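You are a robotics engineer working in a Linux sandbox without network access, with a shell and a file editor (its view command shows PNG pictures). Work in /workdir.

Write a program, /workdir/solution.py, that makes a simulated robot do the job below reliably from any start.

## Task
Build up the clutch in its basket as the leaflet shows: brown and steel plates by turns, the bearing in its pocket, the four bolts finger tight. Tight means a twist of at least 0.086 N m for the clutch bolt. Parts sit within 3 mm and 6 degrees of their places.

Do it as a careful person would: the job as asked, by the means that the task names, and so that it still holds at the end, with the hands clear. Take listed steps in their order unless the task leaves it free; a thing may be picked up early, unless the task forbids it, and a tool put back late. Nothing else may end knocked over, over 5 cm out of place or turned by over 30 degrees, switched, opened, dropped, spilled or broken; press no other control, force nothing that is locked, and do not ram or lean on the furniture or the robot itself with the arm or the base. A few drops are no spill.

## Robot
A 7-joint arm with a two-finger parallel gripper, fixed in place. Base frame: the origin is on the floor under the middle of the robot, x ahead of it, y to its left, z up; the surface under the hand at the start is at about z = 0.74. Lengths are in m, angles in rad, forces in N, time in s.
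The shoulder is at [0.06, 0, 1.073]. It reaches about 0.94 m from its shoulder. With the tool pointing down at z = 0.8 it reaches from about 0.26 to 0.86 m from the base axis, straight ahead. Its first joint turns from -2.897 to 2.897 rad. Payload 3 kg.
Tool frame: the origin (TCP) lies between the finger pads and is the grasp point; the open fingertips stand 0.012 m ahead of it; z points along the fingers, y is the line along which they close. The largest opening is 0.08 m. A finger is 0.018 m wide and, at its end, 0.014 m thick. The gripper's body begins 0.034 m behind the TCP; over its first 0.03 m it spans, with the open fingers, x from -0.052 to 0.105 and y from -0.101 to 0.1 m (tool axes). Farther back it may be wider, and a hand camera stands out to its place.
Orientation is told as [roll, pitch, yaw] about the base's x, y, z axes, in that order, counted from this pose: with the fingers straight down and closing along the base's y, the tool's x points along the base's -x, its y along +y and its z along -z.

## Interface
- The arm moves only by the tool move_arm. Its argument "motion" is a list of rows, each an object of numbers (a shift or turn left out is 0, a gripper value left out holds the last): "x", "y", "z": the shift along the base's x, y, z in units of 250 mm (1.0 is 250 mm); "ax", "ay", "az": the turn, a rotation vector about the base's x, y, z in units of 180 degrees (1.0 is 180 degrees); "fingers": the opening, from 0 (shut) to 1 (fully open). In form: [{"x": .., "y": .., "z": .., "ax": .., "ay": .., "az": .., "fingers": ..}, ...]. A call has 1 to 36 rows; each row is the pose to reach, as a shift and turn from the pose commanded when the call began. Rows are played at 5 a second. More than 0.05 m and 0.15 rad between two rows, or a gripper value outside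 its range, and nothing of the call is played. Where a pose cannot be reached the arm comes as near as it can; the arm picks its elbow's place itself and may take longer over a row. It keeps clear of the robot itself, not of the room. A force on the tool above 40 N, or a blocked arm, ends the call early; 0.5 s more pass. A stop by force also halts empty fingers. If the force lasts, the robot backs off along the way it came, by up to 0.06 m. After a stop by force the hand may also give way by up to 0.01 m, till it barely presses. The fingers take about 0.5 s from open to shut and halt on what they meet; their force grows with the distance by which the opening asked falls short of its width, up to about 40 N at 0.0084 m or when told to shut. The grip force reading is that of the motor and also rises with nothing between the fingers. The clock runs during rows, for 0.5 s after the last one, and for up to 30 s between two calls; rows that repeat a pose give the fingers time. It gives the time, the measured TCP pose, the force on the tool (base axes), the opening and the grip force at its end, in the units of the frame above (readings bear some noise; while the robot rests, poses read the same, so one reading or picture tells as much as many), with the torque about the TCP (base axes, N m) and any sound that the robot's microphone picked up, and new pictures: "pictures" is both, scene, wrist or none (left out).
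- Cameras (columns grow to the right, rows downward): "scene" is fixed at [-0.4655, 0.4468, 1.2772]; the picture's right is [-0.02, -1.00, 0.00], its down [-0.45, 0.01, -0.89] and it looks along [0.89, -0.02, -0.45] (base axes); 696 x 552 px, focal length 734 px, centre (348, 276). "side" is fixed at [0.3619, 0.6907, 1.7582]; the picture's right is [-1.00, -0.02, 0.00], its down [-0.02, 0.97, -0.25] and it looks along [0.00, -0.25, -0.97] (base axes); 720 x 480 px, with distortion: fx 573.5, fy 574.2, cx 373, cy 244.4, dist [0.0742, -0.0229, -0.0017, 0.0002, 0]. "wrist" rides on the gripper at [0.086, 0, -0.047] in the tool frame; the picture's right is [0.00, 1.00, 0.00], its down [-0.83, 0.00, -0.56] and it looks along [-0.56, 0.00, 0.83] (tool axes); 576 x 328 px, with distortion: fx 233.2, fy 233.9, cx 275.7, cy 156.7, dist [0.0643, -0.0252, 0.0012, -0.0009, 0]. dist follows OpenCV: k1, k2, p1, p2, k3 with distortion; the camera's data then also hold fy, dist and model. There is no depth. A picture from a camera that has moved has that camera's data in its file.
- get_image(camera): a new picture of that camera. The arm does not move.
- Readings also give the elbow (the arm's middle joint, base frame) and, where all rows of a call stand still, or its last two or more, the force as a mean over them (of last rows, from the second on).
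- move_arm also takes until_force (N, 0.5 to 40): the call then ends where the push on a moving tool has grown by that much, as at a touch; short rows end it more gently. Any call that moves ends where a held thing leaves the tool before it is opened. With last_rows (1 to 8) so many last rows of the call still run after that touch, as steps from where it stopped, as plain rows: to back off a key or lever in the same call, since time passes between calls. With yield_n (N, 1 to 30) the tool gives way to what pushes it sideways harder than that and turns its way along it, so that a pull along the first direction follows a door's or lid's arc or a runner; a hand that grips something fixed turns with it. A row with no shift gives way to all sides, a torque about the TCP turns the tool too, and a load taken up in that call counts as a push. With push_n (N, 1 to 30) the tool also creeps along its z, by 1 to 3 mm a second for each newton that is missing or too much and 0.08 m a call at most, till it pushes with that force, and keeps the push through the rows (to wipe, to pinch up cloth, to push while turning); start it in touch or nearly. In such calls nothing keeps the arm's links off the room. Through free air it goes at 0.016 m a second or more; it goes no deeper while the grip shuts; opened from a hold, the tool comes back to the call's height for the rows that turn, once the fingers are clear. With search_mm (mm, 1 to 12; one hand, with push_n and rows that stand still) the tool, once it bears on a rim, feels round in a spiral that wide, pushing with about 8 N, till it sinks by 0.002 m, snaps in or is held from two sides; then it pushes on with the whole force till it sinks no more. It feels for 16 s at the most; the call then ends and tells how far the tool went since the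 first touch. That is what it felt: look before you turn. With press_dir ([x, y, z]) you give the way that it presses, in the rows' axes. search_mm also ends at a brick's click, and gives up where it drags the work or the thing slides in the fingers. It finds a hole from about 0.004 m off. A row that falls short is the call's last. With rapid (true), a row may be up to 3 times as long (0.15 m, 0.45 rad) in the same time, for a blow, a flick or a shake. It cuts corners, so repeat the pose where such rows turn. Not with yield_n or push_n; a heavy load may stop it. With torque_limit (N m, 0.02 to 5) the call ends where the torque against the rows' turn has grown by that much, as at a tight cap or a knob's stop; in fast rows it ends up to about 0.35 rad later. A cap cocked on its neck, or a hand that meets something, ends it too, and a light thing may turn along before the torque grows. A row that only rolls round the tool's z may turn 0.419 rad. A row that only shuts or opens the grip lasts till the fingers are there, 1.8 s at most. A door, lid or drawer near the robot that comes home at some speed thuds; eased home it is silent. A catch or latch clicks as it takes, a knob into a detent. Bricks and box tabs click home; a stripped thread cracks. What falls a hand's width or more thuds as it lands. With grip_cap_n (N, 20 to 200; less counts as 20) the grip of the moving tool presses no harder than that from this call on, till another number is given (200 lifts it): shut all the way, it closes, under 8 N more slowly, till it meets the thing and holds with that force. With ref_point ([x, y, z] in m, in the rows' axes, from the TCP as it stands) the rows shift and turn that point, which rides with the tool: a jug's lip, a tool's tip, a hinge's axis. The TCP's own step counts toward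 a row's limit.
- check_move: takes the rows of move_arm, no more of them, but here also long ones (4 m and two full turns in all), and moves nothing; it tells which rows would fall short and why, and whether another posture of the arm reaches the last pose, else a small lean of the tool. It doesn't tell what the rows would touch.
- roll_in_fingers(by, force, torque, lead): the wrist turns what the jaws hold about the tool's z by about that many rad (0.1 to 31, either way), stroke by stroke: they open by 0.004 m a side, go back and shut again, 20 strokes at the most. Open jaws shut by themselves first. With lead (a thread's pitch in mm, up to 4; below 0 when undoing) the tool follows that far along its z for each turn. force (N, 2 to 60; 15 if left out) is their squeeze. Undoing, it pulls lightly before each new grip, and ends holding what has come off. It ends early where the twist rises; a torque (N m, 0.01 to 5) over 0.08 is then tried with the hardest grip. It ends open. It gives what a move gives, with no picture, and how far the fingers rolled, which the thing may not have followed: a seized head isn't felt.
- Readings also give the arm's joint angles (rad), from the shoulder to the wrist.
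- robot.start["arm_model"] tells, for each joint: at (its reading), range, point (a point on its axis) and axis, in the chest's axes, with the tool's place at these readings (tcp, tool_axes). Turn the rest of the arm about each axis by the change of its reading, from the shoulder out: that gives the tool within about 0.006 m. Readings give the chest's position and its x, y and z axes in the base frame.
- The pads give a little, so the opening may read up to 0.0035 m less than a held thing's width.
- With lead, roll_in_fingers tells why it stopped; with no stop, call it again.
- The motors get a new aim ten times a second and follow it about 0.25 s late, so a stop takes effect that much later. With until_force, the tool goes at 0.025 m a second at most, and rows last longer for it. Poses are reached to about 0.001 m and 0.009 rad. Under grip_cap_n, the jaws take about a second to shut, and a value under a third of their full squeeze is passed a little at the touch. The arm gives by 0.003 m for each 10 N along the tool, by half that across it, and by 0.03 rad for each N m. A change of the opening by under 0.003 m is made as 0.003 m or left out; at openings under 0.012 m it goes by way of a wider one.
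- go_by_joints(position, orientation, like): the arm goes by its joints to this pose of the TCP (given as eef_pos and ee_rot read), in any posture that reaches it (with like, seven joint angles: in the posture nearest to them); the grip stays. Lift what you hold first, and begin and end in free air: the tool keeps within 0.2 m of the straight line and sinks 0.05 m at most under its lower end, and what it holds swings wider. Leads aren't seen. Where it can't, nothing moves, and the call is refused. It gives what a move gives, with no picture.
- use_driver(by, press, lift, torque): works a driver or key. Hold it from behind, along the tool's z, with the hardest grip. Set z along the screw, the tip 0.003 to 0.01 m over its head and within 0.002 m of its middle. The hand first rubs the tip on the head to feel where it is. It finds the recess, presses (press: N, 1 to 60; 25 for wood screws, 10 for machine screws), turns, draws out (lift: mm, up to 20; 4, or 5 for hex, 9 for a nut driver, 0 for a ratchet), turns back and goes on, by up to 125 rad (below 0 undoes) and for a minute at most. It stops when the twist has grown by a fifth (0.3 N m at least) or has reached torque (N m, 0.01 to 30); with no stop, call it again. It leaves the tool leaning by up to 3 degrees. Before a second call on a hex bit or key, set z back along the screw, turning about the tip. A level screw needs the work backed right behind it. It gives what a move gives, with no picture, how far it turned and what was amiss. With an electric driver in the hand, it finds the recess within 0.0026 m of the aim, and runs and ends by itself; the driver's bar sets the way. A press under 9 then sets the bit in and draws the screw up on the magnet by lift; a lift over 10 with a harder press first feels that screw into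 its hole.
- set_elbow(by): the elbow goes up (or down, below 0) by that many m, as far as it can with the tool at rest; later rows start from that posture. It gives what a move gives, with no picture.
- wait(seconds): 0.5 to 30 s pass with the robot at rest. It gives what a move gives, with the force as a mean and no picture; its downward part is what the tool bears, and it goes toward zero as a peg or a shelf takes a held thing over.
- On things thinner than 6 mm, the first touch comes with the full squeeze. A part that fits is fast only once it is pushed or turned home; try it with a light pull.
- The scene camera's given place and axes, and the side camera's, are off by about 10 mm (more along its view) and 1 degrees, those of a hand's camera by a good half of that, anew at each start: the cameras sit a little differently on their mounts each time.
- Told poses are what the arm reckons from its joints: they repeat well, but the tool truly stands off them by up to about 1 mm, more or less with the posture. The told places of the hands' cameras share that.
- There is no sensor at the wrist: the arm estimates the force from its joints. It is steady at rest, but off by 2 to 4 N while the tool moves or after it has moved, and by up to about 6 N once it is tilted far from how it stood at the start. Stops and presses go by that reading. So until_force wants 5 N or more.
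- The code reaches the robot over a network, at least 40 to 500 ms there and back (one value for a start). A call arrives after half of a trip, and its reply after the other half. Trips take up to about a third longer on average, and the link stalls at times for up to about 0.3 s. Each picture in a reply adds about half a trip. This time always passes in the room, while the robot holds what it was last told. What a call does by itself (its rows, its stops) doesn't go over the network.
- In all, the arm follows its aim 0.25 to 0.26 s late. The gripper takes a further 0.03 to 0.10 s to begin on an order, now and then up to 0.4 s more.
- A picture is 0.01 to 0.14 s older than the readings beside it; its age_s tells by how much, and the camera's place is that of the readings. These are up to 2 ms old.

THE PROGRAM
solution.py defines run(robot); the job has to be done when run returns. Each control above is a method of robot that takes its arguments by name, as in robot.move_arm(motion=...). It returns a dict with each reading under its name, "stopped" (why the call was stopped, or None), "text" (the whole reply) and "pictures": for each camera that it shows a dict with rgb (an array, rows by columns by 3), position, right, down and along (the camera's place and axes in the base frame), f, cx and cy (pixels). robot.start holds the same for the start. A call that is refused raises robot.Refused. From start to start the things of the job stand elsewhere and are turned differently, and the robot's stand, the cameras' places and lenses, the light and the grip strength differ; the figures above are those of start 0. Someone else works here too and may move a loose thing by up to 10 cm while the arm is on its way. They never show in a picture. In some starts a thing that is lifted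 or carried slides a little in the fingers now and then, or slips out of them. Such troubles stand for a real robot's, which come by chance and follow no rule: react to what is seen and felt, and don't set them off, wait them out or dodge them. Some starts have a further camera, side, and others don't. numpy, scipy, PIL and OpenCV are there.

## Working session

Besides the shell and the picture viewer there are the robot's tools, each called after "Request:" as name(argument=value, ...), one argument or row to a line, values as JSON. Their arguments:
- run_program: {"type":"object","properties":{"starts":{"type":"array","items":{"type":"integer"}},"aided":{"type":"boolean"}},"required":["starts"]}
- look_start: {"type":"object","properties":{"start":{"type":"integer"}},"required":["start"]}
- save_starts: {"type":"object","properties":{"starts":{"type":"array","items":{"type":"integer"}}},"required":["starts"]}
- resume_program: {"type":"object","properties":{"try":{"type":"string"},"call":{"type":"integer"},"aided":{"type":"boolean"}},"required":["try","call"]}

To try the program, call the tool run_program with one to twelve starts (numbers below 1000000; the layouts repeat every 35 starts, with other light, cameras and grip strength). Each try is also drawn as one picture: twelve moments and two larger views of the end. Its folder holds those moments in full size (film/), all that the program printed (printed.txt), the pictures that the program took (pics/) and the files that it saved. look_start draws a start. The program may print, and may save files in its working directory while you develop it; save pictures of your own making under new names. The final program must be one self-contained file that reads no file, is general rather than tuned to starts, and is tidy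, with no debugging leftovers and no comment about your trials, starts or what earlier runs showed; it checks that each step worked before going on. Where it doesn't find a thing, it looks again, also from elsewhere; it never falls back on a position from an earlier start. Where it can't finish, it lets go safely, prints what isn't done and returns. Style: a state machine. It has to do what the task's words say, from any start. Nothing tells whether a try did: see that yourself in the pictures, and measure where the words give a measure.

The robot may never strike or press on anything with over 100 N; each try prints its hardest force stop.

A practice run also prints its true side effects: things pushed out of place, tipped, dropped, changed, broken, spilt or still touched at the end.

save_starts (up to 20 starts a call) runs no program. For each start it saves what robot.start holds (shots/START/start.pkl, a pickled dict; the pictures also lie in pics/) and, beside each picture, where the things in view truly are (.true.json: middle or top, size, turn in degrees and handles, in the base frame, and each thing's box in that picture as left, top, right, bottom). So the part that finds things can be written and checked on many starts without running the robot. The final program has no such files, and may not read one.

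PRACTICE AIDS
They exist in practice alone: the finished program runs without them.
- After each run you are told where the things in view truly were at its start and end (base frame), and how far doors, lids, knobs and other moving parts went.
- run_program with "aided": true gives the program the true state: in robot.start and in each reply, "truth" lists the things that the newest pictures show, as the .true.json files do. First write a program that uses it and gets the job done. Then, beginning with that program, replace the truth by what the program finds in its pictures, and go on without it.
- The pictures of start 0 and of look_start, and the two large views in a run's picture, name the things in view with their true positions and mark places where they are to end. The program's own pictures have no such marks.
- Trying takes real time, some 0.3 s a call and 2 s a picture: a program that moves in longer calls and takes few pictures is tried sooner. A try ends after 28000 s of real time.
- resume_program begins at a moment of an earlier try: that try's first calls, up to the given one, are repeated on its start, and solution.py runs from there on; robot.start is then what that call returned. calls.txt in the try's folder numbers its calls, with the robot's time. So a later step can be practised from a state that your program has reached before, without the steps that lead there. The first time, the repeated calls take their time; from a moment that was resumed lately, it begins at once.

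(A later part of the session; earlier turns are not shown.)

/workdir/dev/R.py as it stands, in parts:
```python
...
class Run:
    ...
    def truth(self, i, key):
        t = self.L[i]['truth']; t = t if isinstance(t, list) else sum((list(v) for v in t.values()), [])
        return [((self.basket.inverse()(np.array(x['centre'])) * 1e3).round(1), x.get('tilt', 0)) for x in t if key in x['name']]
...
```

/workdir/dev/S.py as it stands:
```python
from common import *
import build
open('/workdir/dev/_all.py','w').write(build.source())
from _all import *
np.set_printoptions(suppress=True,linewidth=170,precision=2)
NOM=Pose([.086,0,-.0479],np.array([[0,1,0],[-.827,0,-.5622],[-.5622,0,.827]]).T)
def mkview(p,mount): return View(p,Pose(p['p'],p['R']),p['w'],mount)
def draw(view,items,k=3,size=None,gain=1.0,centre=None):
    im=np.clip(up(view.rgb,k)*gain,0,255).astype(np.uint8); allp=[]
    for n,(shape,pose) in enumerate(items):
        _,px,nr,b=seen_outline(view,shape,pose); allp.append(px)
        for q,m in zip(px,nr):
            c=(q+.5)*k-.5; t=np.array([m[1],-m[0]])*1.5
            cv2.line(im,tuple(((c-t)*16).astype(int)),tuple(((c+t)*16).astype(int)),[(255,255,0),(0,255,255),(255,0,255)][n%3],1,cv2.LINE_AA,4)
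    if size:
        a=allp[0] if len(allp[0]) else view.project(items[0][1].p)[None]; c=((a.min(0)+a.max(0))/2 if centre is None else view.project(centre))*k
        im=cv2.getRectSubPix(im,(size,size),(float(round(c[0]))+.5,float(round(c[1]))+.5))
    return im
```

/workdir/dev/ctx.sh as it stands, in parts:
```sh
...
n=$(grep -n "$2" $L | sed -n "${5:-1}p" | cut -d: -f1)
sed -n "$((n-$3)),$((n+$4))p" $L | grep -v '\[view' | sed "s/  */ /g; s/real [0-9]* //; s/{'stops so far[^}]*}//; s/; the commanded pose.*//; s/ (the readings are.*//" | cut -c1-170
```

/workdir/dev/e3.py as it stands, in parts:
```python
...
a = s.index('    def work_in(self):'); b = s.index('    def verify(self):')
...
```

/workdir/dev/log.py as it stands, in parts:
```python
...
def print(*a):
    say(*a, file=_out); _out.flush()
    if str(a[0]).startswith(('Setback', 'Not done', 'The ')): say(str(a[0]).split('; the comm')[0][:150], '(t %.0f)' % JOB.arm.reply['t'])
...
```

```bash
cd /workdir/dev; awk '/centre_bolt t 1444/,/view 143\]/' ../runs/045_start140/log.txt | sed 's/  */ /g; s/real [0-9]* //' | cut -c1-175 | head -70; cat > z9.py <<'EOF'
from R import *
r = Run('045_start140')
for i in range(139,145):
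    print(i, round(r.L[i]['t']), r.truth(i, 'bearing'), r.truth(i,'bolt'))
ims=[cv2.imdecode(r.L[i]['jpg'], cv2.IMREAD_COLOR)[...,::-1] for i in (141,142,143,132)]
cv2.imwrite('/workdir/v/a.png', np.vstack([np.hstack(ims[:2]), np.hstack(ims[2:])]))
EOF
timeout 500 python3 z9.py; ls ../runs/045_start140/film
```

```text
centre_bolt t 1444
 [t 1448.5 n18 p [421.1 481.1 857.6] err [ 0.2 -0.2 0.8 1.7 2.3 -4.1] F [3.0, 0.7, -0.1, -0.01] w 21.1 g 0 ]
 [t 1450.2 n4 p [421.1 480.9 856. ] err [ 0. -0.2 -0.6 -0.3 2. -0. ] F [2.9, 0.5, 0.4, 0.0] w 21.1 g 0 ]
 [t 1451.8 n4 p [421.2 481. 857.1] err [ 0.1 -0.1 -0.5 -0.3 2. -0. ] F [2.7, 0.5, -0.3, -0.04] w 21.1 g 0 ]
 [t 1454.1 n7 p [420.8 481. 842.6] err [-0.3 -0.1 -1. 0. 0. 0. ] F [2.2, 0.3, 1.7, 0.05] w 21.1 g 0 ]
 [t 1455.6 n2 p [420.8 481. 842.6] err [-0.3 -0.1 -1. -0.3 2. -0. ] F [2.2, 0.1, 1.5, 0.05] w 10.9 g 36 ]
 [t 1457.9 n7 p [420.7 481. 842.9] err [-0.4 -0.1 -0.7 0.3 -2. 8.2] F [2.0, -0.1, -0.4, -0.06] w 21.8 g 0 ]
 [t 1459.4 n2 p [420.7 481. 842.9] err [-0.4 -0.1 -0.7 0.3 -2. 7.2] F [2.2, -0.1, -0.3, -0.05] w 12.2 g 36 ]
 [t 1461.1 n4 p [420.5 481. 867.5] err [-0.6 -0.1 -1.1 0.3 -2. 5.2] F [2.3, -0.4, -1.1, -0.05] w 12.2 g 36 ]
carry t 1461
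 release at [ 17.68 -17.68 79.4 ], twist 39 lean 0 w 12.2
 [t 1463.9 n7 p [445.4 480.4 861.5] err [-0.5 -0.9 -0.8 0. 0. 4.8] F [2.4, 0.1, 1.4, 0.04] w 12.2 g 36 ]
check_hold t 1464
 [view 142]
set_in t 1464
 [t 1466.1 n4 p [445.5 481.6 862.4] err [ 0.1 0.2 -0.1 0. -0. -0.3] F [1.8, -0.6, 0.5, 0.03] w 12.2 g 36 ]
 off by [-0.35 0.29 0.1 0. -0. -4.23]
 [t 1468.8 n11 p [445.7 481.5 842.8] err [ 0.3 0.1 5.3 -0. -0. -1.3] F [1.3, -1.0, 1.3, 0.0] w 12.2 g 36 stopped in row 9: the force on the tool changed by as much as was aske
 part at [ 17.7 -17.43 84.9 ]
 [t 1470.1 n2 p [446.2 482.4 842.8] err [0.5 0.9 0. 0. 0. 0. ] F [1.3, -1.3, 0.7, -0.03] w 20.5 g 0 ]
 [t 1471.6 n3 p [445.8 481.6 857.9] err [0.1 0.1 0.1 0. 0. 0. ] F [0.4, -0.8, 0.3, -0.04] w 20.5 g 0 ]
run_down t 1472
 [t 1476.4 n17 p [445.8 481.6 853.8] err [-0.1 0.3 0.5 2.2 -1.8 -1. ] F [1.3, -0.5, 0.8, -0.09] w 20.5 g 0 ]
 [t 1478.7 n7 p [445.7 481.5 839.9] err [-0.1 -0.1 0.1 0. 0. 0. ] F [1.6, -0.4, 2.0, -0.13] w 20.5 g 0 ]
 [t 1480.4 n4 p [446. 481.4 838.7] err [ 0.2 -0.2 -0.1 0. 0. 0. ] F [1.5, -0.5, 2.0, -0.15] w 20.5 g 0 ]
 [t 1483.7 n11 p [446.1 481.3 838.7] err [ 0.3 -0.3 -0.1 -4.9 -1.5 -3.6] F [0.1, -3.7, 2.2, -0.11] w 11.2 g 36 ]
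 stroke w 11.2 F [0.1, -3.7, 2.2] off [ 17.86 -17.85 99.45] q [0.559, 0.567, 0.347, 1.953, -0.305, 0.672, 0.991]
 [t 1487.1 n11 p [446. 482.2 838.1] err [ 0.2 0.6 -0.7 -2.6 5.7 -1. ] F [1.9, -0.4, 0.1, 0.0] w 19.1 g 0 ]
 [t 1490.4 n11 p [445.7 481.2 838.1] err [-0.1 -0.4 -0.7 -1.6 -4.2 -7.6] F [-0.3, -2.6, 1.3, -0.06] w 11.2 g 36 ]
 stroke w 11.2 F [-0.3, -2.6, 1.3] off [ 17.5 -17.64 98.85] q [0.571, 0.565, 0.333, 1.957, -0.293, 0.663, 0.986]
 [t 1493.8 n11 p [445.7 481.6 838.7] err [-0.1 0. -0.1 0.8 2.1 0. ] F [1.9, 0.0, 0.5, -0.02] w 19.1 g 0 ]
 [t 1497.0 n11 p [446. 481.3 837.8] err [ 0.2 -0.3 -1. -5.9 -1.6 -3.6] F [0.4, -3.3, 1.4, -0.09] w 11.2 g 36 ]
 stroke w 11.2 F [0.4, -3.3, 1.4] off [ 17.79 -17.78 98.55] q [0.562, 0.569, 0.342, 1.953, -0.302, 0.668, 0.988]
 [t 1500.3 n11 p [446.1 481.9 838.7] err [ 0.3 0.3 -0.1 0.1 -1. 1. ] F [0.9, -0.2, 1.0, -0.09] w 19.1 g 0 ]
 [t 1503.6 n11 p [445.7 481.4 838.2] err [-0.1 -0.2 -0.6 -1.7 -3.2 -1.6] F [0.2, -3.3, 1.1, -0.13] w 11.2 g 36 ]
 stroke w 11.2 F [0.2, -3.3, 1.1] off [ 17.64 -17.49 98.95] q [0.56, 0.567, 0.344, 1.957, -0.305, 0.663, 0.99]
 [t 1506.7 n11 p [445.7 481.7 838.6] err [-0.1 0.1 -0.2 1.1 -0.9 7. ] F [2.1, 0.5, -0.7, -0.03] w 19.1 g 0 ]
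 [t 1510.0 n11 p [446. 481.1 838.2] err [ 0.2 -0.5 -0.6 -1.7 -3.2 -2.6] F [2.7, -0.2, 0.0, -0.01] w 11.2 g 36 ]
 stroke w 11.2 F [2.7, -0.2, 0.0] off [ 17.65 -17.92 98.95] q [0.553, 0.569, 0.351, 1.955, -0.309, 0.665, 0.991]
 [t 1513.3 n11 p [445.8 482.1 838. ] err [ 0. 0.5 -0.8 4.4 5.5 1. ] F [1.0, -0.3, 0.0, -0.05] w 19.1 g 0 ]
 [t 1514.4 n1 p [445.5 482.1 835.9] err [-0.3 0.5 -0.9 4.4 5.5 -0. ] F [0.6, -0.2, 1.3, -0.05] w 19.1 g 0 ]
 [t 1517.7 n11 p [444.7 481.3 836.9] err [-1.1 -0.3 0.1 -3.9 -1.4 -5.6] F [-1.9, -4.3, 4.4, -0.05] w 11.2 g 36 ]
 stroke w 11.2 F [-1.9, -4.3, 4.4] off [ 16.87 -16.86 97.65] q [0.552, 0.571, 0.354, 1.955, -0.312, 0.667, 0.998]
 [t 1521.6 n11 p [446.3 481.8 836.4] err [ 0.5 0.2 -0.4 0.6 4.1 -0. ] F [1.1, 0.8, -0.4, -0.03] w 19.1 g 0 ]
 [t 1524.8 n11 p [445.5 481.3 835.9] err [-0.3 -0.3 -0.9 -1.5 -5.2 -5.6] F [0.6, -3.7, 1.8, -0.02] w 11.2 g 36 ]
 stroke w 11.2 F [0.6, -3.7, 1.8] off [ 17.43 -17.42 96.65] q [0.567, 0.571, 0.337, 1.957, -0.304, 0.658, 0.993]
 [t 1528.5 n11 p [445.9 481.6 836.2] err [ 0.1 0. -0.6 3.1 -0.7 0. ] F [0.9, 0.3, 0.2, -0.02] w 19.1 g 0 ]
 [t 1532.5 n11 p [446. 481.3 835.6] err [ 0.2 -0.3 -1.2 -1.7 -3.2 -0.6] F [2.8, 0.6, -1.9, -0.05] w 11.2 g 36 ]
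 stroke w 11.2 F [2.8, 0.6, -1.9] off [ 17.79 -17.78 96.35] q [0.572, 0.569, 0.33, 1.957, -0.297, 0.658, 0.983]
 [t 1535.9 n11 p [446. 481.7 837.4] err [0.2 0.1 0.6 3. 0.3 0. ] F [0.6, -0.8, 1.5, -0.08] w 19.1 g 0 ]
 [t 1539.2 n11 p [445.8 481.2 836.5] err [ 0. -0.4 -0.3 -3.8 -2.4 -3.6] F [0.3, -3.7, 0.2, -0.07] w 11.2 g 36 ]
 stroke w 11.2 F [0.3, -3.7, 0.2] off [ 17.57 -17.71 97.25] q [0.562, 0.571, 0.344, 1.953, -0.305, 0.667, 0.993]
 [t 1543.3 n11 p [446.6 482.1 836.2] err [ 0.8 0.5 -0.6 -0.3 3. 1. ] F [1.1, -0.5, 0.3, -0.12] w 19.1 g 0 ]
 [t 1546.5 n11 p [445.5 481.2 835.4] err [-0.3 -0.4 -1.4 0.3 -3. -3.6] F [-1.6, -3.1, -0.3, -0.11] w 11.2 g 37 ]
 stroke w 11.2 F [-1.6, -3.1, -0.3] off [ 17.36 -17.49 96.15] q [0.572, 0.571, 0.33, 1.957, -0.295, 0.656, 0.984]
 [t 1550.2 n11 p [446.1 481.6 836.4] err [ 0.3 0. -0.4 -0. -0. 1. ] F [1.1, 0.5, -0.7, -0.02] w 19.1 g 0 ]
 [t 1553.5 n11 p [445.7 481.2 836. ] err [-0.1 -0.4 -0.8 -1.7 -3.2 -2.6] F [-0.8, -3.5, 1.1, -0.11] w 10.9 g 36 ]
 stroke w 10.9 F [-0.8, -3.5, 1.1] off [ 17.5 -17.64 96.75] q [0.579, 0.567, 0.323, 1.957, -0.288, 0.658, 0.979]
 [t 1557.2 n11 p [446. 481.2 836.6] err [ 0.2 -0.4 -0.2 -0.7 6. 1. ] F [1.0, 0.1, -0.9, 0.07] w 18.8 g 0 ]
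 [t 1558.7 n3 p [446.2 481.5 852.4] err [ 0.4 -0.1 -0.4 -0.6 6. -2. ] F [1.5, -1.1, -1.2, -0.01] w 18.8 g 0 ]
verify t 1559
 [t 1561.4 n6 p [430.7 477.5 878. ] err [ 0.3 0.1 -0.4 1.3 6.2 -3. ] F [2.3, -0.4, 0.1, -0.09] w 79.9 g 0 ]
 [view 143]
139 1416 [(array([ 0.6,  0.4, 80.7]), 0)] [(array([18.2, 18.1, 79.7]), 0), (array([-17.1, -17.3,  79.7]), 0)]
140 1423 [(array([ 0.6,  0.4, 80.7]), 0)] [(array([18.2, 18.1, 79.7]), 0), (array([-17.1, -17.3,  79.7]), 0)]
141 1438 [(array([ 0.6,  0.4, 80.7]), 0)] [(array([18.2, 18.1, 79.7]), 0), (array([-17.1, -17.3,  79.7]), 0)]
142 1464 [(array([ 0.6,  0.4, 80.7]), 0)] [(array([18.2, 18.1, 79.7]), 0), (array([-17.1, -17.3,  79.7]), 0)]
143 1561 [(array([-150.8,   60.9,    5.7]), 180)] [(array([18.2, 18.1, 79.7]), 0), (array([-17.1, -17.3,  79.7]), 0)]
00_0s.png
01_52s.png
02_106s.png
03_170s.png
04_265s.png
05_415s.png
06_633s.png
07_782s.png
08_965s.png
09_1189s.png
10_1472s.png
11_1806s.pngTraceback (most recent call last):
  File "/workdir/dev/z9.py", line 4, in <module>
    print(i, round(r.L[i]['t']), r.truth(i, 'bearing'), r.truth(i,'bolt'))
                   ~~~^^^
IndexError: list index out of range
```

View /workdir/v/a.png

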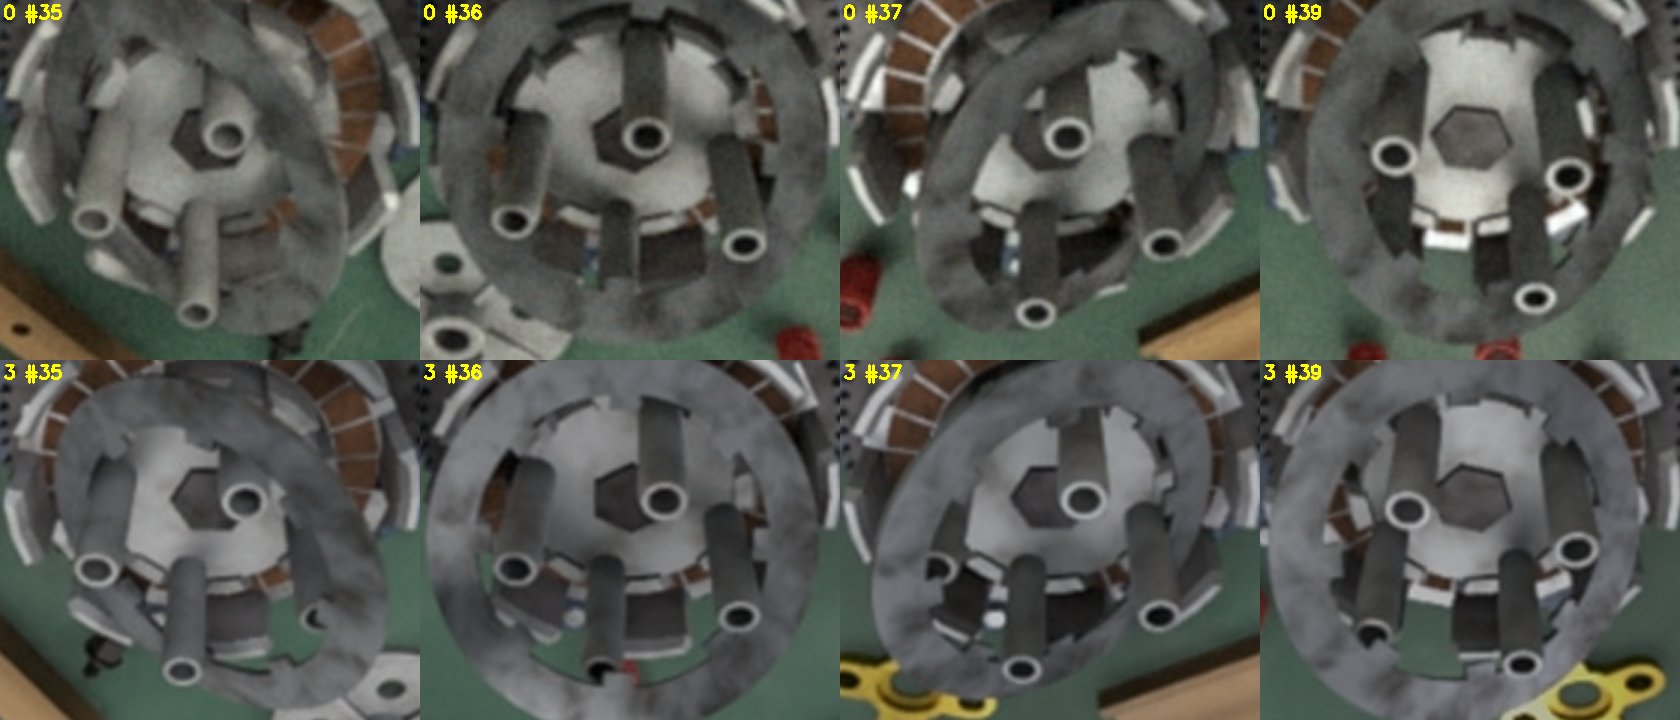

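```bash
cd /workdir/dev; cat src/c_parts.py; cat src/f_arm.py
```

```text
# ------------------------------------------------------- the clutch's parts

POSTS = 25 * MM * level((45 + 90 * np.arange(4)) * DEG)
POST_RADIUS, POST_TOP = 5 * MM, 78.4 * MM
HUB_TOP, WALL_TOP, BEARING_TOP = 43.8 * MM, 50 * MM, 85 * MM
BASE_HALF = 61.7 * MM
BOLT_TIP, BOLT_FLANGE, BOLT_TOP = -11.4 * MM, 1.5 * MM, 10.5 * MM   # from under the flange
ORIGIN = np.zeros(3)


def basket_shape():
    sides = repeated(4, mirrored(line((BASE_HALF, 20 * MM), (BASE_HALF, BASE_HALF), 10)))
    heads = repeated(4, arc(3.8 * MM, (54 * MM, 54 * MM, 0), count=8))
    walls = repeated(8, arc(51.1 * MM, start=12.5 * DEG, end=32.5 * DEG, count=7))
    tops = repeated(4, arc(POST_RADIUS, POSTS[0], count=14), hole(3.03 * MM, POSTS[0], 12))
    wall = block((0.0445, -0.0115, 0.02), (0.0495, 0.0115, 0.0495))
    solids = [prism(0.058, 0.008, 0.018), prism(0.0495, 0.018, 0.021), prism(0.031, 0.02, 0.04)]
    solids += [prism(4.5 * MM, 0.04, POST_TOP, post, 8) for post in POSTS]
    solids += [wall.placed(flat_pose(ORIGIN, (22.5 + 45 * k) * DEG)) for k in range(8)]
    rims = [(sides, 7.5 * MM, 1), (heads, 11.2 * MM, 1), (walls, WALL_TOP, 1),
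            (walls, 19 * MM, -1), (tops, POST_TOP, 1)]
    return Shape(rims, [(post, POST_RADIUS, 0.052, POST_TOP) for post in POSTS], solids)


def brown_plate_shape():
    return Shape([(repeated(
        8, arc(45.8 * MM, start=11 * DEG, end=34 * DEG, count=6),
        arc(33.4 * MM, start=45 * DEG, end=0, count=7),
        line((51.4 * MM, -6.9 * MM), (51.4 * MM, 6.9 * MM)),
        mirrored(line((46 * MM, -6.9 * MM), (51 * MM, -6.9 * MM), 3))), 0, 1)])


def steel_plate_shape():
    return Shape([(repeated(
        8, arc(45 * MM, end=45 * DEG, count=9),
        arc(33.7 * MM, start=35.5 * DEG, end=9.5 * DEG, count=5),
        line((30.2 * MM, 3.65 * MM), (30.2 * MM, -3.65 * MM), 3),
        mirrored(line((30.3 * MM, -3.65 * MM), (32.8 * MM, -3.65 * MM), 3))), 0, 1)])


def pressure_plate_shape():
    face = np.r_[arc(45.2 * MM, count=60), repeated(4, hole(5.5 * MM, POSTS[0]))]
    boss = np.r_[arc(12 * MM), hole(7 * MM)]
    return Shape([(face, 0, 1), (boss, 13.1 * MM, 1)], solids=[prism(11.3 * MM, 0, 13 * MM)])


def lifter_shape():
    end = 24.9 * MM * X
    arm = np.r_[arc(9.6 * MM, end, -90 * DEG, 90 * DEG, 10), hole(5.4 * MM, end, 12),
                mirrored(line((16 * MM, -9.6 * MM), (25 * MM, -9.6 * MM), 3))]
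    face = repeated(4, arm @ turn(Z * 45 * DEG).T, arc(17.6 * MM, start=-0.2, end=0.2, count=3))
    return Shape([(np.r_[face, hole(13.2 * MM)], 0, 1), (hole(8.7 * MM), -4.2 * MM, 1),
                  (np.r_[face, hole(8.7 * MM)], -6 * MM, -1)])


def bearing_shape():
    face = np.r_[arc(12.8 * MM), hole(10.7 * MM, count=24), arc(7.5 * MM, count=16), hole(4.7 * MM)]
    return Shape([(face, 0, 1), (face, -10 * MM, -1)])


def spring_shape():
    outer, inner = arc(8.2 * MM), hole(6.2 * MM)
    rims = [(np.r_[outer, inner], 11 * MM * up, up) for up in (1, -1)]
    return Shape(rims, [(ORIGIN, 8.27 * MM, -12 * MM, 12 * MM)], [prism(7.8 * MM, -0.011, 0.011)])


def bolt_shape():
    head, flange, shank = 6.6 * MM, 7.5 * MM, 2.6 * MM
    rims = [(arc(head), BOLT_TOP, 1), (arc(flange), BOLT_FLANGE - 0.5 * MM, 1),
            (arc(flange), 0, -1), (arc(2 * MM, count=12), BOLT_TIP, -1)]
    barrels = [(ORIGIN, head, BOLT_FLANGE, BOLT_TOP), (ORIGIN, shank, BOLT_TIP, 0)]
    solids = [prism(radius - 0.2 * MM, low, high) for _, radius, low, high in barrels]
    return Shape(rims, barrels, solids + [prism(flange - 0.3 * MM, 0, BOLT_FLANGE)], creases=False)


POCKET = Shape([(hole(13.2 * MM, count=24), 0, 1)])      # of the lifter
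BASKET = basket_shape()
BASKET_FOOT = [block((-0.062, -0.062, -1), (0.062, 0.062, 0.008)), prism(0.0595, -1, 0.0195),
               *(prism(4.5 * MM, -1, 0.0115, 3.055 * post, 6) for post in POSTS)]
BASKET_POSTS = [prism(POST_RADIUS, -1, POST_TOP, post, 8) for post in POSTS]
BASKET_BULK = [*BASKET_FOOT, prism(0.052, -1, WALL_TOP), prism(0.035, -1, 0.09)]


# ------------------------------------------------------------------ moving

SHOULDER = np.array([0.06, 0.0, 1.073])
UPPER_ARM, FOREARM, FOREARM_SET, ARM_REACH = 0.327, 0.393, 12 * DEG, 0.712
WRIST_BEHIND, WRIST_ASIDE = 0.207, 0.088
TWIST_RANGE = -108 * DEG, 198 * DEG     # of the hand's yaw against the arm's heading
MAX_ROWS = 36
OPEN = 0.08
TOUCH = 8.0                             # N


class Setback(Exception):
    """A step did not work; the state machine decides how to go on."""


def box_points(*spans, gap=12 * MM):
    axes = [np.linspace(a, b, int(np.ceil(abs(b - a) / gap)) + 1) for a, b in spans]
    return np.array(list(itertools.product(*axes)))


HAND_BODY = np.vstack([
    box_points((-0.022, 0.022), (-0.102, 0.102), (-0.035, -0.035)),
    box_points((-0.03, 0.03), (-0.104, 0.104), (-0.07, -0.12), gap=0.03),
    box_points((-0.052, -0.052), (-0.02, 0.02), (-0.052, -0.09), gap=0.02),
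    box_points((0.098, 0.098), (-0.017, 0.017), (-0.046, -0.046)),
    box_points((0.078, 0.115), (-0.017, 0.017), (-0.062, -0.085), gap=0.02),
    *(arc(0.055, Z * z, count=12)[:, 0] for z in (-0.13, -0.18, -0.23, -0.28))])
FOREARM_MIDDLES = np.array([[0, 0], [0, 0.13], [-0.1, 0.09], [-0.2, 0]])   # it bulges to the left
FOREARM_UNDERSIDE = box_points((-0.04, 0.04), (-0.04, 0.04), (-0.05, -0.05), gap=0.04)


def finger_points(opening):
    points = []
    for side in (-1, 1):
        sections = finger_sections(opening, side)
        shares = np.linspace(0, 1, 4)
        weights = np.array([np.kron([1 - u, u], [1 - v, v]) for u in shares for v in shares])
        for a, b in zip(sections, sections[1:]):
            points += [weights @ (a + share * (b - a)) for share in (0, 0.33, 0.67)]
    return np.vstack(points)


def bearing_of(point):
    """The heading of the arm when it reaches for a point."""
    return heading(point - SHOULDER)


def twist_of(pose):
    """The hand's yaw against the arm's heading, counted as the last joint has to turn it."""
    upright = swing(pose.axis, -Z) @ pose.R
    middle = np.mean(TWIST_RANGE)
    return wrap(heading(-upright[:, 0]) - bearing_of(pose.p) - middle) + middle


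def wrist_of(pose):
    """The wrist that goes with a pose of the hand, with its x along the forearm."""
    flange = pose.p - WRIST_BEHIND * pose.axis - SHOULDER
    wrist = flange - WRIST_ASIDE * unit(flange - (flange @ pose.axis) * pose.axis)
    span = length(wrist)
    bend = (FOREARM ** 2 + span ** 2 - UPPER_ARM ** 2) / (2 * FOREARM * span)
    dip = FOREARM_SET - np.arcsin(wrist[2] / span) + np.arccos(np.clip(bend, -1, 1))
    return Pose(SHOULDER + wrist, turn(Z * heading(wrist)) @ turn(Y * dip))


def with_forearm(pose, points=HAND_BODY):
    """Points of the hand at a pose, and where the forearm's underside may then be."""
    wrist = wrist_of(pose)
    along = wrist.R[:, 0]
    middles = wrist.p + FOREARM_MIDDLES @ [along, unit(np.cross(along, pose.axis))]
    return np.vstack([pose(points), *(middle + FOREARM_UNDERSIDE for middle in middles)])


def within_reach(pose, spare=0.0):
    """Whether the arm can take a pose; with reach to spare, its wrist is also well bent."""
    wrist = wrist_of(pose)
    if not (0.22 + 3 * spare < length(wrist.p - SHOULDER) < ARM_REACH - spare
            and TWIST_RANGE[0] < twist_of(pose) < TWIST_RANGE[1]):
        return False
    _, sideways, up = pose.axis @ wrist.R
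    if spare:
        return np.hypot(sideways, up) > 0.25 and up < 0.3 * abs(sideways)
    return up < 0.3 * abs(sideways) + 0.25


def route(start, goal):
    """Poses on the straight way to a goal, turning the way that the last joint allows."""
    twists = np.array([twist_of(start), twist_of(goal)])
    yaws = twists + np.unwrap([bearing_of(start.p), bearing_of(goal.p)])
    leans = np.array([turn_vector(swing(-Z, pose.axis)) for pose in (start, goal)])
    sweep = np.hypot(yaws[1] - yaws[0], length(leans[1] - leans[0]))
    count = int(np.ceil(max(sweep / 0.13, length(goal.p - start.p) / 0.025, 1)))
    blends = [np.array([1 - k / count, k / count]) for k in range(1, count + 1)]
    return [Pose(w @ [start.p, goal.p], turn(w @ leans) @ hand_turn(w @ yaws)) for w in blends]


def pieces(start, goal, step):
    """Poses on the straight way to a goal, `step` apart at most."""
    whole = goal.step_from(start)
    count = int(np.ceil(max(length(whole[:3]) / step, length(whole[3:]) / 0.13, 1) - 1e-6))
    return [start.nudged(whole * k / count) for k in range(1, count + 1)]


def rows_through(start, poses):
    """Poses as rows of a call, whose turns go on past half a turn without a jump."""
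    rows, turned = [], np.zeros(3)
    for pose in poses:
        shift, short = np.split(pose.step_from(start), 2)
        turned = min(short, short - 2 * np.pi * unit(short), key=lambda way: length(way - turned))
        values = np.r_[shift / 0.25, turned / np.pi].tolist()
        rows.append(dict(zip(("x", "y", "z", "ax", "ay", "az"), values)))
    return rows


class Arm:
    """The robot's controls.  `aim` and `asked` were ordered, `pose` and `opening` are read."""

    def __init__(self, robot):
        self.robot = robot
        self.note(robot.start)
        self.aim, self.asked = self.pose, self.opening
        camera = robot.start["pictures"]["wrist"]
        axes = Rotation.from_matrix(np.transpose([camera[k] for k in ("right", "down", "along")]))
        self.mount = self.pose.inverse() @ Pose(camera["position"], axes.as_matrix())

    def note(self, reply):
        self.reply = reply
        turned = Rotation.from_euler("xyz", reply["ee_rot"]).as_matrix()
        self.pose = Pose(reply["eef_pos"], turned @ hand_turn(0))
        self.opening = reply["gripper_width"]
        return reply

    def call(self, control, **arguments):
        """Uses a control that leaves the arm where it sees fit."""
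        self.note(getattr(self.robot, control)(**arguments))
        self.aim = self.pose
        return self.reply

    def can_follow(self, poses):
        sparse = poses[::-len(poses) // MAX_ROWS][::-1]
        try:
            reply = self.robot.check_move(motion=rows_through(self.aim, sparse))
        except self.robot.Refused:
            return False
        return "would fall short" not in reply

    def play(self, poses, opening=None, **options):
        """Plays poses as rows; tells why it stopped early, if it did."""
        while poses:
            rows = rows_through(self.aim, poses[:MAX_ROWS])
            if opening is not None:
                self.asked = opening
                rows = [dict(row, fingers=float(np.clip(opening / OPEN, 0, 1))) for row in rows]
            self.note(self.robot.move_arm(motion=rows, **options))
            self.aim, poses = poses[len(rows) - 1], poses[len(rows):]
            if self.reply["stopped"]:
                self.aim = self.pose
                return self.reply["stopped"]
        return None

    def move(self, goal, step=0.04, rest=0, **options):
        return self.play(pieces(self.aim, goal, step) + [goal] * rest, **options)

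    def set_fingers(self, opening):
        """Sets the fingers, once more if a stop has halted them."""
        if self.play([self.aim] * 2, opening) and self.play([self.aim] * 2, opening):
            raise Setback(f"the fingers were stopped: {self.reply['stopped']}")

    def roll(self, angle, opening):
        """Sets the fingers and then turns the hand about its own axis."""
        angles = np.linspace(0, angle, int(np.ceil(abs(angle) / 0.38)) + 1)
        return self.play([self.aim.spun(a) for a in (*angles, angle)], opening)

    def settle_at(self, goal):
        """Gets as close to a pose as the motors' steps of 1 mm and half a degree allow."""
        grain = np.repeat([MM, 0.5 * DEG], 3)
        for _ in range(3):
            steps = goal.step_from(self.pose) / grain
            if np.abs(steps).max() < 0.62:
                break
            if self.move(self.aim.nudged(np.round(steps) * grain), rest=3):
                raise Setback(f"the hand met something: {self.reply['stopped']}")

    def feel_for_hole(self):
        """Presses down lightly and feels round till what is held sinks in."""
        upright = self.aim.R
        if self.play([self.aim] * 3, push_n=8, search_mm=3, press_dir=[0, 0, -1]):
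            return
        self.aim = self.pose
        for _ in range(3):          # a search that runs out leaves the arm twisted and pushing
            push = np.multiply(self.reply["ft_force"], [1, 1, 0])
            if length(push) > 4:
                self.move(self.aim.shifted(push * 0.2 * MM), rest=2)
        self.settle_at(Pose(self.pose.p, upright))

    def view(self, in_hand=False):
        """A picture of the hand camera, in the room's axes or in the tool's."""
        picture = self.robot.get_image(camera="wrist")["pictures"]["wrist"]
        return View(picture, Pose() if in_hand else self.pose, self.opening, self.mount)
```

```bash
cd /workdir/dev; awk '/^tighten t/{n++} n>=1' ../runs/045_start144/log.txt | sed 's/  */ /g; s/real [0-9]* //' | grep -v '^ tighten w' | cut -c1-200 | grep -B9 -A3 -E 'Setback' | head -60
```

```text
 [t 1506.8 n2 p [350.8 456.7 837.2] err [ 0.4 -0.3 0.4 2.3 0.3 5.8] F [1.7, 1.3, 3.7, 0.04] w 11.1 g 20 ]
 [t 1508.0 n2 p [350.5 456.3 837.3] err [ 0.1 -0.7 0.5 7.3 2.5 7.3] F [1.6, -1.4, 4.0, 0.23] w 11.1 g 20 ]
 [t 1509.2 n2 p [350.5 456.4 837.3] err [ 0.1 -0.6 0.5 6.2 4.6 3.8] F [0.9, -2.8, 5.1, 0.11] w 11.1 g 20 ]
 [t 1510.5 n2 p [350.5 456.4 837.4] err [ 0.1 -0.6 0.6 1.7 2.9 5.4] F [1.6, -4.6, 4.5, 0.22] w 11.1 g 20 ]
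 [t 1511.6 n2 p [350.5 456.4 837.3] err [ 0.1 -0.6 0.5 5.5 1. 5.9] F [1.3, 1.5, 2.5, -0.06] w 11.1 g 20 ]
 [t 1512.8 n2 p [350.4 456.5 837.3] err [ 0. -0.5 0.5 3.7 1.8 3.4] F [1.9, 0.9, 3.6, 0.34] w 11.1 g 20 ]
 [t 1516.2 n11 p [357.9 453. 843.1] err [ 7.5 -4. 6.3 2.1 -9.8 0. ] F [14.1, -12.8, 16.8, 0.07] w 15.1 g 0 ]
 [t 1517.6 n2 p [353.9 457.1 843.3] err [ 3.5 0.1 6.5 -2.3 -3.6 11. ] F [7.9, -3.8, 15.1, 0.21] w 0.0 g 14 ]
 [t 1518.8 n2 p [353.7 456.5 843.2] err [ 3.3 -0.5 6.4 4.1 -7.7 10.5] F [9.0, -3.2, 16.9, -0.03] w 0.0 g 15 ]
Setback: the fingers lost the bolt's head
recover t 1519
 [t 1522.4 n2 p [353.6 456.3 843.4] err [-0.1 -0.2 0.2 -0. -0. 4. ] F [1.1, 2.0, 0.7, 0.06] w 20.0 g 0 ]
 [t 1523.8 n3 p [349.9 456.9 851.8] err [-3.8 0.4 -6.4 -9.4 8.6 -5. ] F [1.1, 0.7, 1.2, 0.08] w 20.0 g 0 ]
--
 [t 1554.4 n2 p [350.4 455.9 836.6] err [ 0.7 -1.4 2.6 -0.1 3.3 6.5] F [3.7, -3.3, 9.1, 0.35] w 11.1 g 20 ]
 [t 1555.6 n2 p [348.5 454.6 837. ] err [-1.2 -2.7 3. 0.5 7.5 14. ] F [-2.0, -7.3, 10.9, 0.34] w 11.2 g 20 ]
 [t 1556.9 n2 p [347.8 455. 837.5] err [-1.9 -2.3 3.5 -0.2 8.5 1.6] F [-4.3, -10.1, 11.4, 0.18] w 11.1 g 20 ]
 [t 1558.1 n2 p [347.7 455.4 837.3] err [-2. -1.9 3.3 0.6 4.9 1.1] F [-6.4, -5.0, 9.7, 0.12] w 11.1 g 20 ]
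 [t 1559.2 n2 p [347.5 455.9 837.2] err [-2.2 -1.4 3.2 0.3 0.5 6.6] F [-4.8, -5.9, 10.3, 0.11] w 11.1 g 20 ]
 [t 1562.8 n11 p [364.7 454.3 838.4] err [ 15. -3. 4.4 3.2 -22.4 -7.8] F [33.2, -2.9, 5.5, -0.08] w 16.4 g 0 ]
 [t 1563.8 n2 p [364.3 458.9 839.6] err [ 14.6 1.6 5.6 16.2 -29.8 -3.6] F [1.1, 1.0, 0.1, 0.21] w 7.9 g 1 stopped in row 1: the force on the tool passed its limit at 40 N (the readings are from after 
 [t 1565.2 n2 p [365.8 459.1 840.1] err [ 1.5 0.2 0.5 0. -0. -2. ] F [5.1, 2.7, 1.3, 0.07] w 0.0 g 16 ]
 [t 1566.4 n2 p [365.9 458.6 840.2] err [ 1.6 -0.3 0.6 -4.6 0.7 -1.5] F [5.9, -0.9, -1.9, 0.05] w 0.0 g 16 ]
Setback: the fingers lost the bolt's head
recover t 1566
 [t 1569.9 n2 p [364. 455.1 840. ] err [-1.8 -3.6 -0.2 -6.2 4.7 1.8] F [-7.3, -9.3, 2.3, 0.27] w 17.5 g 0 ]
 [t 1571.3 n3 p [363.3 459.1 855.6] err [-2.5 0.4 -0.6 -0.1 2. -0. ] F [1.7, 0.5, 1.0, 0.05] w 20.0 g 0 ]
```

```bash
cd /workdir/dev; cat src/a_geometry.py | sed -n 15,115p; cat src/g_bench.py
```

```text
from scipy.spatial.transform import Rotation

MM = 0.001
DEG = np.pi / 180
X, Y, Z = np.eye(3)


# ---------------------------------------------------------------- geometry

def turn(vector):
    return Rotation.from_rotvec(vector).as_matrix()


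def turn_vector(matrix):
    return Rotation.from_matrix(matrix).as_rotvec()


def length(vector):
    return np.linalg.norm(vector, axis=-1)


def unit(vector):
    return vector / np.maximum(length(vector), 1e-12)[..., None]


def wrap(angle, period=2 * np.pi):
    return (angle + period / 2) % period - period / 2


def heading(vector):
    return np.arctan2(vector[1], vector[0])


def level(angle):
    """Level unit vector(s) with the given heading."""
    return np.stack([np.cos(angle), np.sin(angle), np.zeros_like(angle)], axis=-1)


def angle_between(a, b):
    return np.arctan2(length(np.cross(a, b)), np.dot(a, b))


def swing(a, b):
    """The shortest rotation that takes direction a to direction b."""
    return turn(unit(np.cross(a, b)) * angle_between(a, b))


def apart(a, b):
    """Distance as seen from above."""
    return length((np.asarray(a) - b)[..., :2])


class Pose:
    """A rigid placement.  pose @ pose chains them, pose(points) places points."""

    def __init__(self, p=(0, 0, 0), R=np.eye(3)):
        self.p = np.array(p, float)
        self.R = np.array(R, float)

    def __matmul__(self, other):
        return Pose(self(other.p), self.R @ other.R)

    def __call__(self, points):
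        return np.asarray(points) @ self.R.T + self.p

    def inverse(self):
        return Pose(-self.R.T @ self.p, self.R.T)

    def shifted(self, shift):
        return Pose(self.p + shift, self.R)

    def nudged(self, step):
        return Pose(self.p + step[:3], turn(step[3:]) @ self.R)

    def spun(self, angle):
        """Turned about its own z axis."""
        return Pose(self.p, self.R @ turn(Z * angle))

    def step_from(self, other):
        return np.r_[self.p - other.p, turn_vector(self.R @ other.R.T)]

    @property
    def axis(self):
        return self.R[:, 2]

    @property
    def yaw(self):
        return heading(self.R[:, 0])

    @property
    def tilt(self):
        return angle_between(self.axis, Z)


def flat_pose(p, yaw=0.0):
    return Pose(p, turn(Z * yaw))


def hand_turn(yaw, lean=0.0):
    """Tool axes: fingers down, the camera facing `yaw`; lean > 0 raises the camera."""
    return turn(Z * yaw) @ np.diag([-1.0, 1.0, -1.0]) @ turn(Y * lean)


# --------------------------------------------------------------- the bench

BENCH_HALF = 0.3                   # of the area around the basket that holds the parts
CLUTTER = 27 * MM                  # no rack or loose part stands higher
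BOLT_RACK_TOP = 15.5 * MM
NO_POINTS = np.zeros((0, 3))
CALIBRATION_VIEWS = [(0.2, 0, 0), (0.15, -90, 0), (0.15, 0, 0), (0.16, 0, -0.3),   # distance,
                     (0.15, 180, 0), (0.15, 90, 0), (0.125, 90, 0.55)]             # twist, lean


class Bench:
    """What is known of the work place.  Its axes are the basket's, x away from the robot."""

    def __init__(self, basket):
        self.overview, self.views = [], []     # pictures of all of it, and the latest ones
        self.racks = []                        # poses of the racks on which plates were found
        self.front, self.back = -BENCH_HALF, 0.19              # its edge, the leaflet's foot,
        self.right, self.left = -BENCH_HALF, BENCH_HALF        # and the leaflet's sides
        self.basket, self.height = basket, basket.p[2]
        self.covers = self.placed(BASKET.solids)
        self.bulk = self.placed(BASKET_BULK)                          # the clutch at its largest
        self.built = self.placed(BASKET_BULK[:-1] + BASKET_POSTS)     # and as it is now

    def placed(self, solids):
        return [solid.placed(self.basket) for solid in solids]

    def from_leaflet(self, x, y, z):
        """How far points are from the leaflet that leans at the back, and from its neighbours."""
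        beside = np.minimum(np.maximum(self.right - y, y - self.left), BENCH_HALF - np.abs(y))
        return np.maximum((self.back - x) * np.cos(20 * DEG) + z * np.sin(20 * DEG), beside)

    def holds(self, points):
        """Whether points are over the bench."""
        x, y, _ = np.moveaxis(self.basket.inverse()(points), -1, 0)
        return (x > self.front) & (np.abs(y) < BENCH_HALF) & (self.from_leaflet(x, y, 0) > 0.004)

    def lies_behind(self, points, eye):
        """Whether points are seen against the bench, and not against the floor or the leaflet."""
        rays = points - eye
        return self.holds(eye + rays * (self.height - eye[2]) / rays[..., 2:])

    def distance(self, points, solids=None):
        """How far points are from the basket and from the leaflet."""
        leaflet = self.from_leaflet(*np.moveaxis(self.basket.inverse()(points), -1, 0))
        return np.min([leaflet] + [solid.distance(points) for solid in solids or self.bulk], axis=0)

    def clearance(self, points):
        """How far points are from everything that stands or may stand on the bench."""
        return np.minimum(self.distance(points), points[..., 2] - self.height - CLUTTER)

    def among_things(self, points):
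        """Whether points are where racks and loose parts may be."""
        x, _, z = np.moveaxis(self.basket.inverse()(points), -1, 0)
        return (x > self.front) & (z < CLUTTER)

    def has_room(self, points):
        """Whether points keep off the basket and the leaflet, and off what is beside the bench."""
        _, y, z = np.moveaxis(self.basket.inverse()(points), -1, 0)
        beside = (np.abs(y) > BENCH_HALF + 0.05) & (z < 0.1)
        return self.distance(points).min() > 0.01 and not beside.any()

    def emptiness(self, points, views=None):
        """How surely points lie in free air: a picture shows bench or a low rack behind them."""
        over_racks = points[..., 2] > self.height + BOLT_RACK_TOP + 1.5 * MM
        looks = [view.colours_at(points) for view in views or self.overview + self.views]
        return np.max([seen * np.maximum(colours.green(), colours.wood() * over_racks)
                       for colours, seen in looks], axis=0)

    def find_ends(self):
        """Where the bare bench ends: at its edge in front and at the leaflet behind."""
        def nearest(marks, ends):
            ends &= np.abs(marks) > 0.1
            return (marks[ends & (marks < 0)].max(initial=-BENCH_HALF),
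                    marks[ends & (marks > 0)].min(initial=BENCH_HALF))

        plan = Plan(self.basket, BENCH_HALF + 0.04, BENCH_HALF, 2 * MM)
        x, y, bare = plan.local[:, 0, 0], plan.local[0, :, 1], self.emptiness(plan.points)
        self.front, self.back = nearest(x, bare[:, np.abs(y) < 0.15].mean(axis=1) < 0.25)
        behind = (x > self.back + 0.025) & (x < self.back + 0.05)
        right, left = nearest(y, bare[behind].mean(axis=0) > 0.6)
        self.right, self.left = right - 0.015, left + 0.015


class Pilot:
    """Takes the hand across the bench, clear of everything on it, and looks at things."""

    def __init__(self, arm, bench):
        self.arm, self.bench = arm, bench
        self.load = NO_POINTS     # points of what is held, in tool axes

    def bulk(self, opening):
        return np.vstack([HAND_BODY, finger_points(opening)[::3], self.load])

    def overfly(self, way, points):
        """Raises the poses of a way as far as they need; None if that is not enough."""
        lifts = np.arange(0, 0.13, 0.008)
        heights = []
        for pose in way:
            raised = with_forearm(pose, points) + lifts[:, None, None] * Z
            clear = self.bench.clearance(raised).min(axis=1) > 0.008
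            if not clear.any():
                return None
            heights.append(pose.p[2] + lifts[clear.argmax()])
        rows = np.arange(len(way))
        fall = 0.015 * np.maximum(np.abs(rows - rows[:, None]) - 2, 0)
        heights = np.max(heights - fall, axis=1)
        return [Pose([*pose.p[:2], z], pose.R) for pose, z in zip(way, heights)]

    def path_to(self, goal, opening, drop=0.0):
        """Up, across and down to a goal: straight, or else turning over the bench's middle.

        From the goal, the arm has to be able to go further down by `drop`.
        """
        start, points = self.arm.aim, self.bulk(max(opening, self.arm.opening))
        middle = self.bench.basket([-0.04, self.bench.basket.inverse()(goal.p)[1] / 2, 0.14])
        turning = [Pose(middle, turn(Z * (bearing_of(middle) - bearing_of(end.p)))
                        @ swing(end.axis, -Z) @ end.R) for end in (start, goal)]
        for stops in ([start, goal], [start, *turning, goal]):
            way = [start] + [pose for a, b in zip(stops, stops[1:]) for pose in route(a, b)]
            way = self.overfly(way, points)
            if way is not None:
                stops = [start, *way, goal]
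                step = 0.02 if len(self.load) else 0.04
                path = [pose for a, b in zip(stops, stops[1:]) if length(b.step_from(a)) > 1e-6
                        for pose in pieces(a, b, step)] or [goal]
                if self.arm.can_follow(path + [goal.shifted(-Z * drop)]):
                    return path
        return None

    def follow(self, path, opening):
        if self.arm.play(path + path[-1:] * 3, opening):
            raise Setback(f"the arm was stopped on its way: {self.arm.reply['stopped']}")
        self.arm.aim = self.arm.pose

    def approach(self, goal, drop, opening=None):
        """Goes to `drop` above a pose, with the fingers as given or unchanged."""
        path = self.path_to(goal.shifted(Z * drop), opening or 0, drop)
        if path is None:
            raise Setback("no clear way leads to where the hand has to go")
        self.follow(path, opening)

    def lower(self, drop, step=3 * MM):
        """Goes straight down till it touches something; tells how far short it stopped."""
        goal = self.arm.aim.shifted(-Z * drop)
        self.arm.move(goal, step, rest=2, until_force=TOUCH)
        return self.arm.pose.p[2] - goal.p[2]

    def rise(self, lift):
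        if self.arm.move(self.arm.aim.shifted(Z * lift), 0.01, rest=1):
            raise Setback(f"the hand was stopped on its way up: {self.arm.reply['stopped']}")

    def withdraw(self):
        """Goes straight up till the hand is free to open and to move off."""
        free = self.overfly([self.arm.pose], self.bulk(OPEN))
        self.rise(max(free[0].p[2] - self.arm.pose.p[2], 0.015) if free else 0.1)

    def straighten(self):
        """Brings the arm back to its usual posture if its shoulder has wound itself round."""
        if abs(self.arm.reply["joint angles"][2]) > 1.4:
            middle = bearing_of(self.bench.basket.p)
            high = Pose(SHOULDER + 0.42 * level(middle), hand_turn(middle))
            self.approach(high, 0.0)
            self.arm.call("go_by_joints", position=high.p.tolist(), orientation=[0.0, 0.0, middle],
                          like=[middle, *self.arm.robot.start["joint angles"][1:6], 0.0])

    def viewpoints(self, target, distance, others, steep):
        """Poses that show a target, the best first: near, and unlike the other views."""
        mount, now, points = self.arm.mount, self.arm.aim, self.bulk(OPEN)
        choices = []
        for twist, lean, far in itertools.product(np.arange(-90, 181, 45) * DEG, (0, 0.3, 0.55),
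                                                  (1, 1.25, 1.5)):
            R = hand_turn(bearing_of(target) + twist, lean)
            pose = Pose(target - R @ mount(Z * distance * far), R)
            camera = pose @ mount
            if within_reach(pose, 0.005) \
                    and self.bench.clearance(with_forearm(pose, points)).min() > 0.01:
                likeness = [angle_between(camera.axis, unit(target - v.camera.p)) for v in others]
                hidden = any(s.hides(target[None], camera.p)[0] for s in self.bench.bulk
                             if s.distance(target) > 0)
                cost = (0.15 * abs(twist_of(pose) - twist_of(now)) + 2 * (far - 1) + 3 * hidden
                        + (1.5 * (0.55 - lean) if steep else 0.3 * lean)
                        + 2 * max(0.75 - min(likeness, default=1), 0))
                choices.append((cost, pose))
        return [pose for _, pose in sorted(choices, key=lambda choice: choice[0])]

    def look(self, target, distance=0.14, others=(), steep=False):
        for pose in self.viewpoints(target, distance, others, steep)[:12]:
            path = self.path_to(pose, OPEN)
            if path is not None:
                self.follow(path, OPEN)
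                return self.snap()
        raise Setback("no viewpoint is within reach")

    def snap(self):
        view = self.arm.view()
        self.bench.views = self.bench.views[-7:] + [view]
        return view

    def survey(self, closely, places):
        """Takes pictures of the whole bench and of some places, from other sides than before."""
        rows, distance = ((-0.16, -0.02, 0.12), 0.18) if closely else ((-0.13, 0.09), 0.23)
        across = np.linspace(1, -1, 4) * 0.22 if closely else np.linspace(1, -1, 3) * 0.18
        stations = [(x, y * (-1) ** k, 0) for k, x in enumerate(rows) for y in across]
        self.bench.overview = [self.look(point, distance, self.bench.overview, steep=True)
                               for point in [*self.bench.basket(stations), *places]]
        self.bench.views = []
        self.bench.find_ends()


def spot_basket(arm, height):
    """Yields likely poses of the basket, from the first picture and then from other places."""
    view = View(arm.robot.start["pictures"]["wrist"], arm.pose, arm.opening, arm.mount)
    first = bearing_of(arm.pose.p)
    for offset, reach in itertools.product((0, 0.4, -0.4, 0.8, -0.8), (0.55, 0.68)):
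        score, basket = find_basket(view, height)
        if score > 0.15:
            quarters = np.round((bearing_of(basket.p) - basket.yaw) / (90 * DEG))
            yield basket.spun(quarters * 90 * DEG)
        place = [*SHOULDER[:2], height + 0.3] + reach * level(first + offset)
        goal = Pose(place, hand_turn(first + offset))
        arm.move(Pose([*arm.aim.p[:2], place[2]], arm.aim.R))
        arm.play(route(arm.aim, goal) + [goal] * 3)
        view = arm.view()


def measure_basket(arm, basket):
    """The basket's exact pose, which also calibrates the camera; None if it is not there."""
    told, views, fits = arm.mount, [], []
    for tried, (distance, twist, lean) in enumerate(CALIBRATION_VIEWS):
        if tried - len(views) > 2:
            arm.mount = told
            return None
        R = hand_turn(bearing_of(basket.p) + twist * DEG, lean)
        goal = Pose(basket(Z * 0.035) - R @ arm.mount(Z * distance), R)
        arm.play(route(arm.aim, goal) + [goal] * 3, OPEN)
        view = arm.view()
        depths, reach = ((-12, 0, 12), 36) if len(views) < 3 else ((0,), 12)
        guesses = [basket.shifted(view.camera.axis * depth * MM) for depth in depths]
        guesses = [slide_onto_edges(view, BASKET, guess, reach) for guess in guesses]
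        fit = best_fit([view], BASKET, guesses, spread(6, 6, 1, 2), (7, 5, 3, 2, 1.5))
        if fit.quality > 0.35:
            views, fits = views + [view], fits + [fit]
            arm.mount, basket = solve_mount(views, fits, arm.mount, basket, told)
    return basket
```

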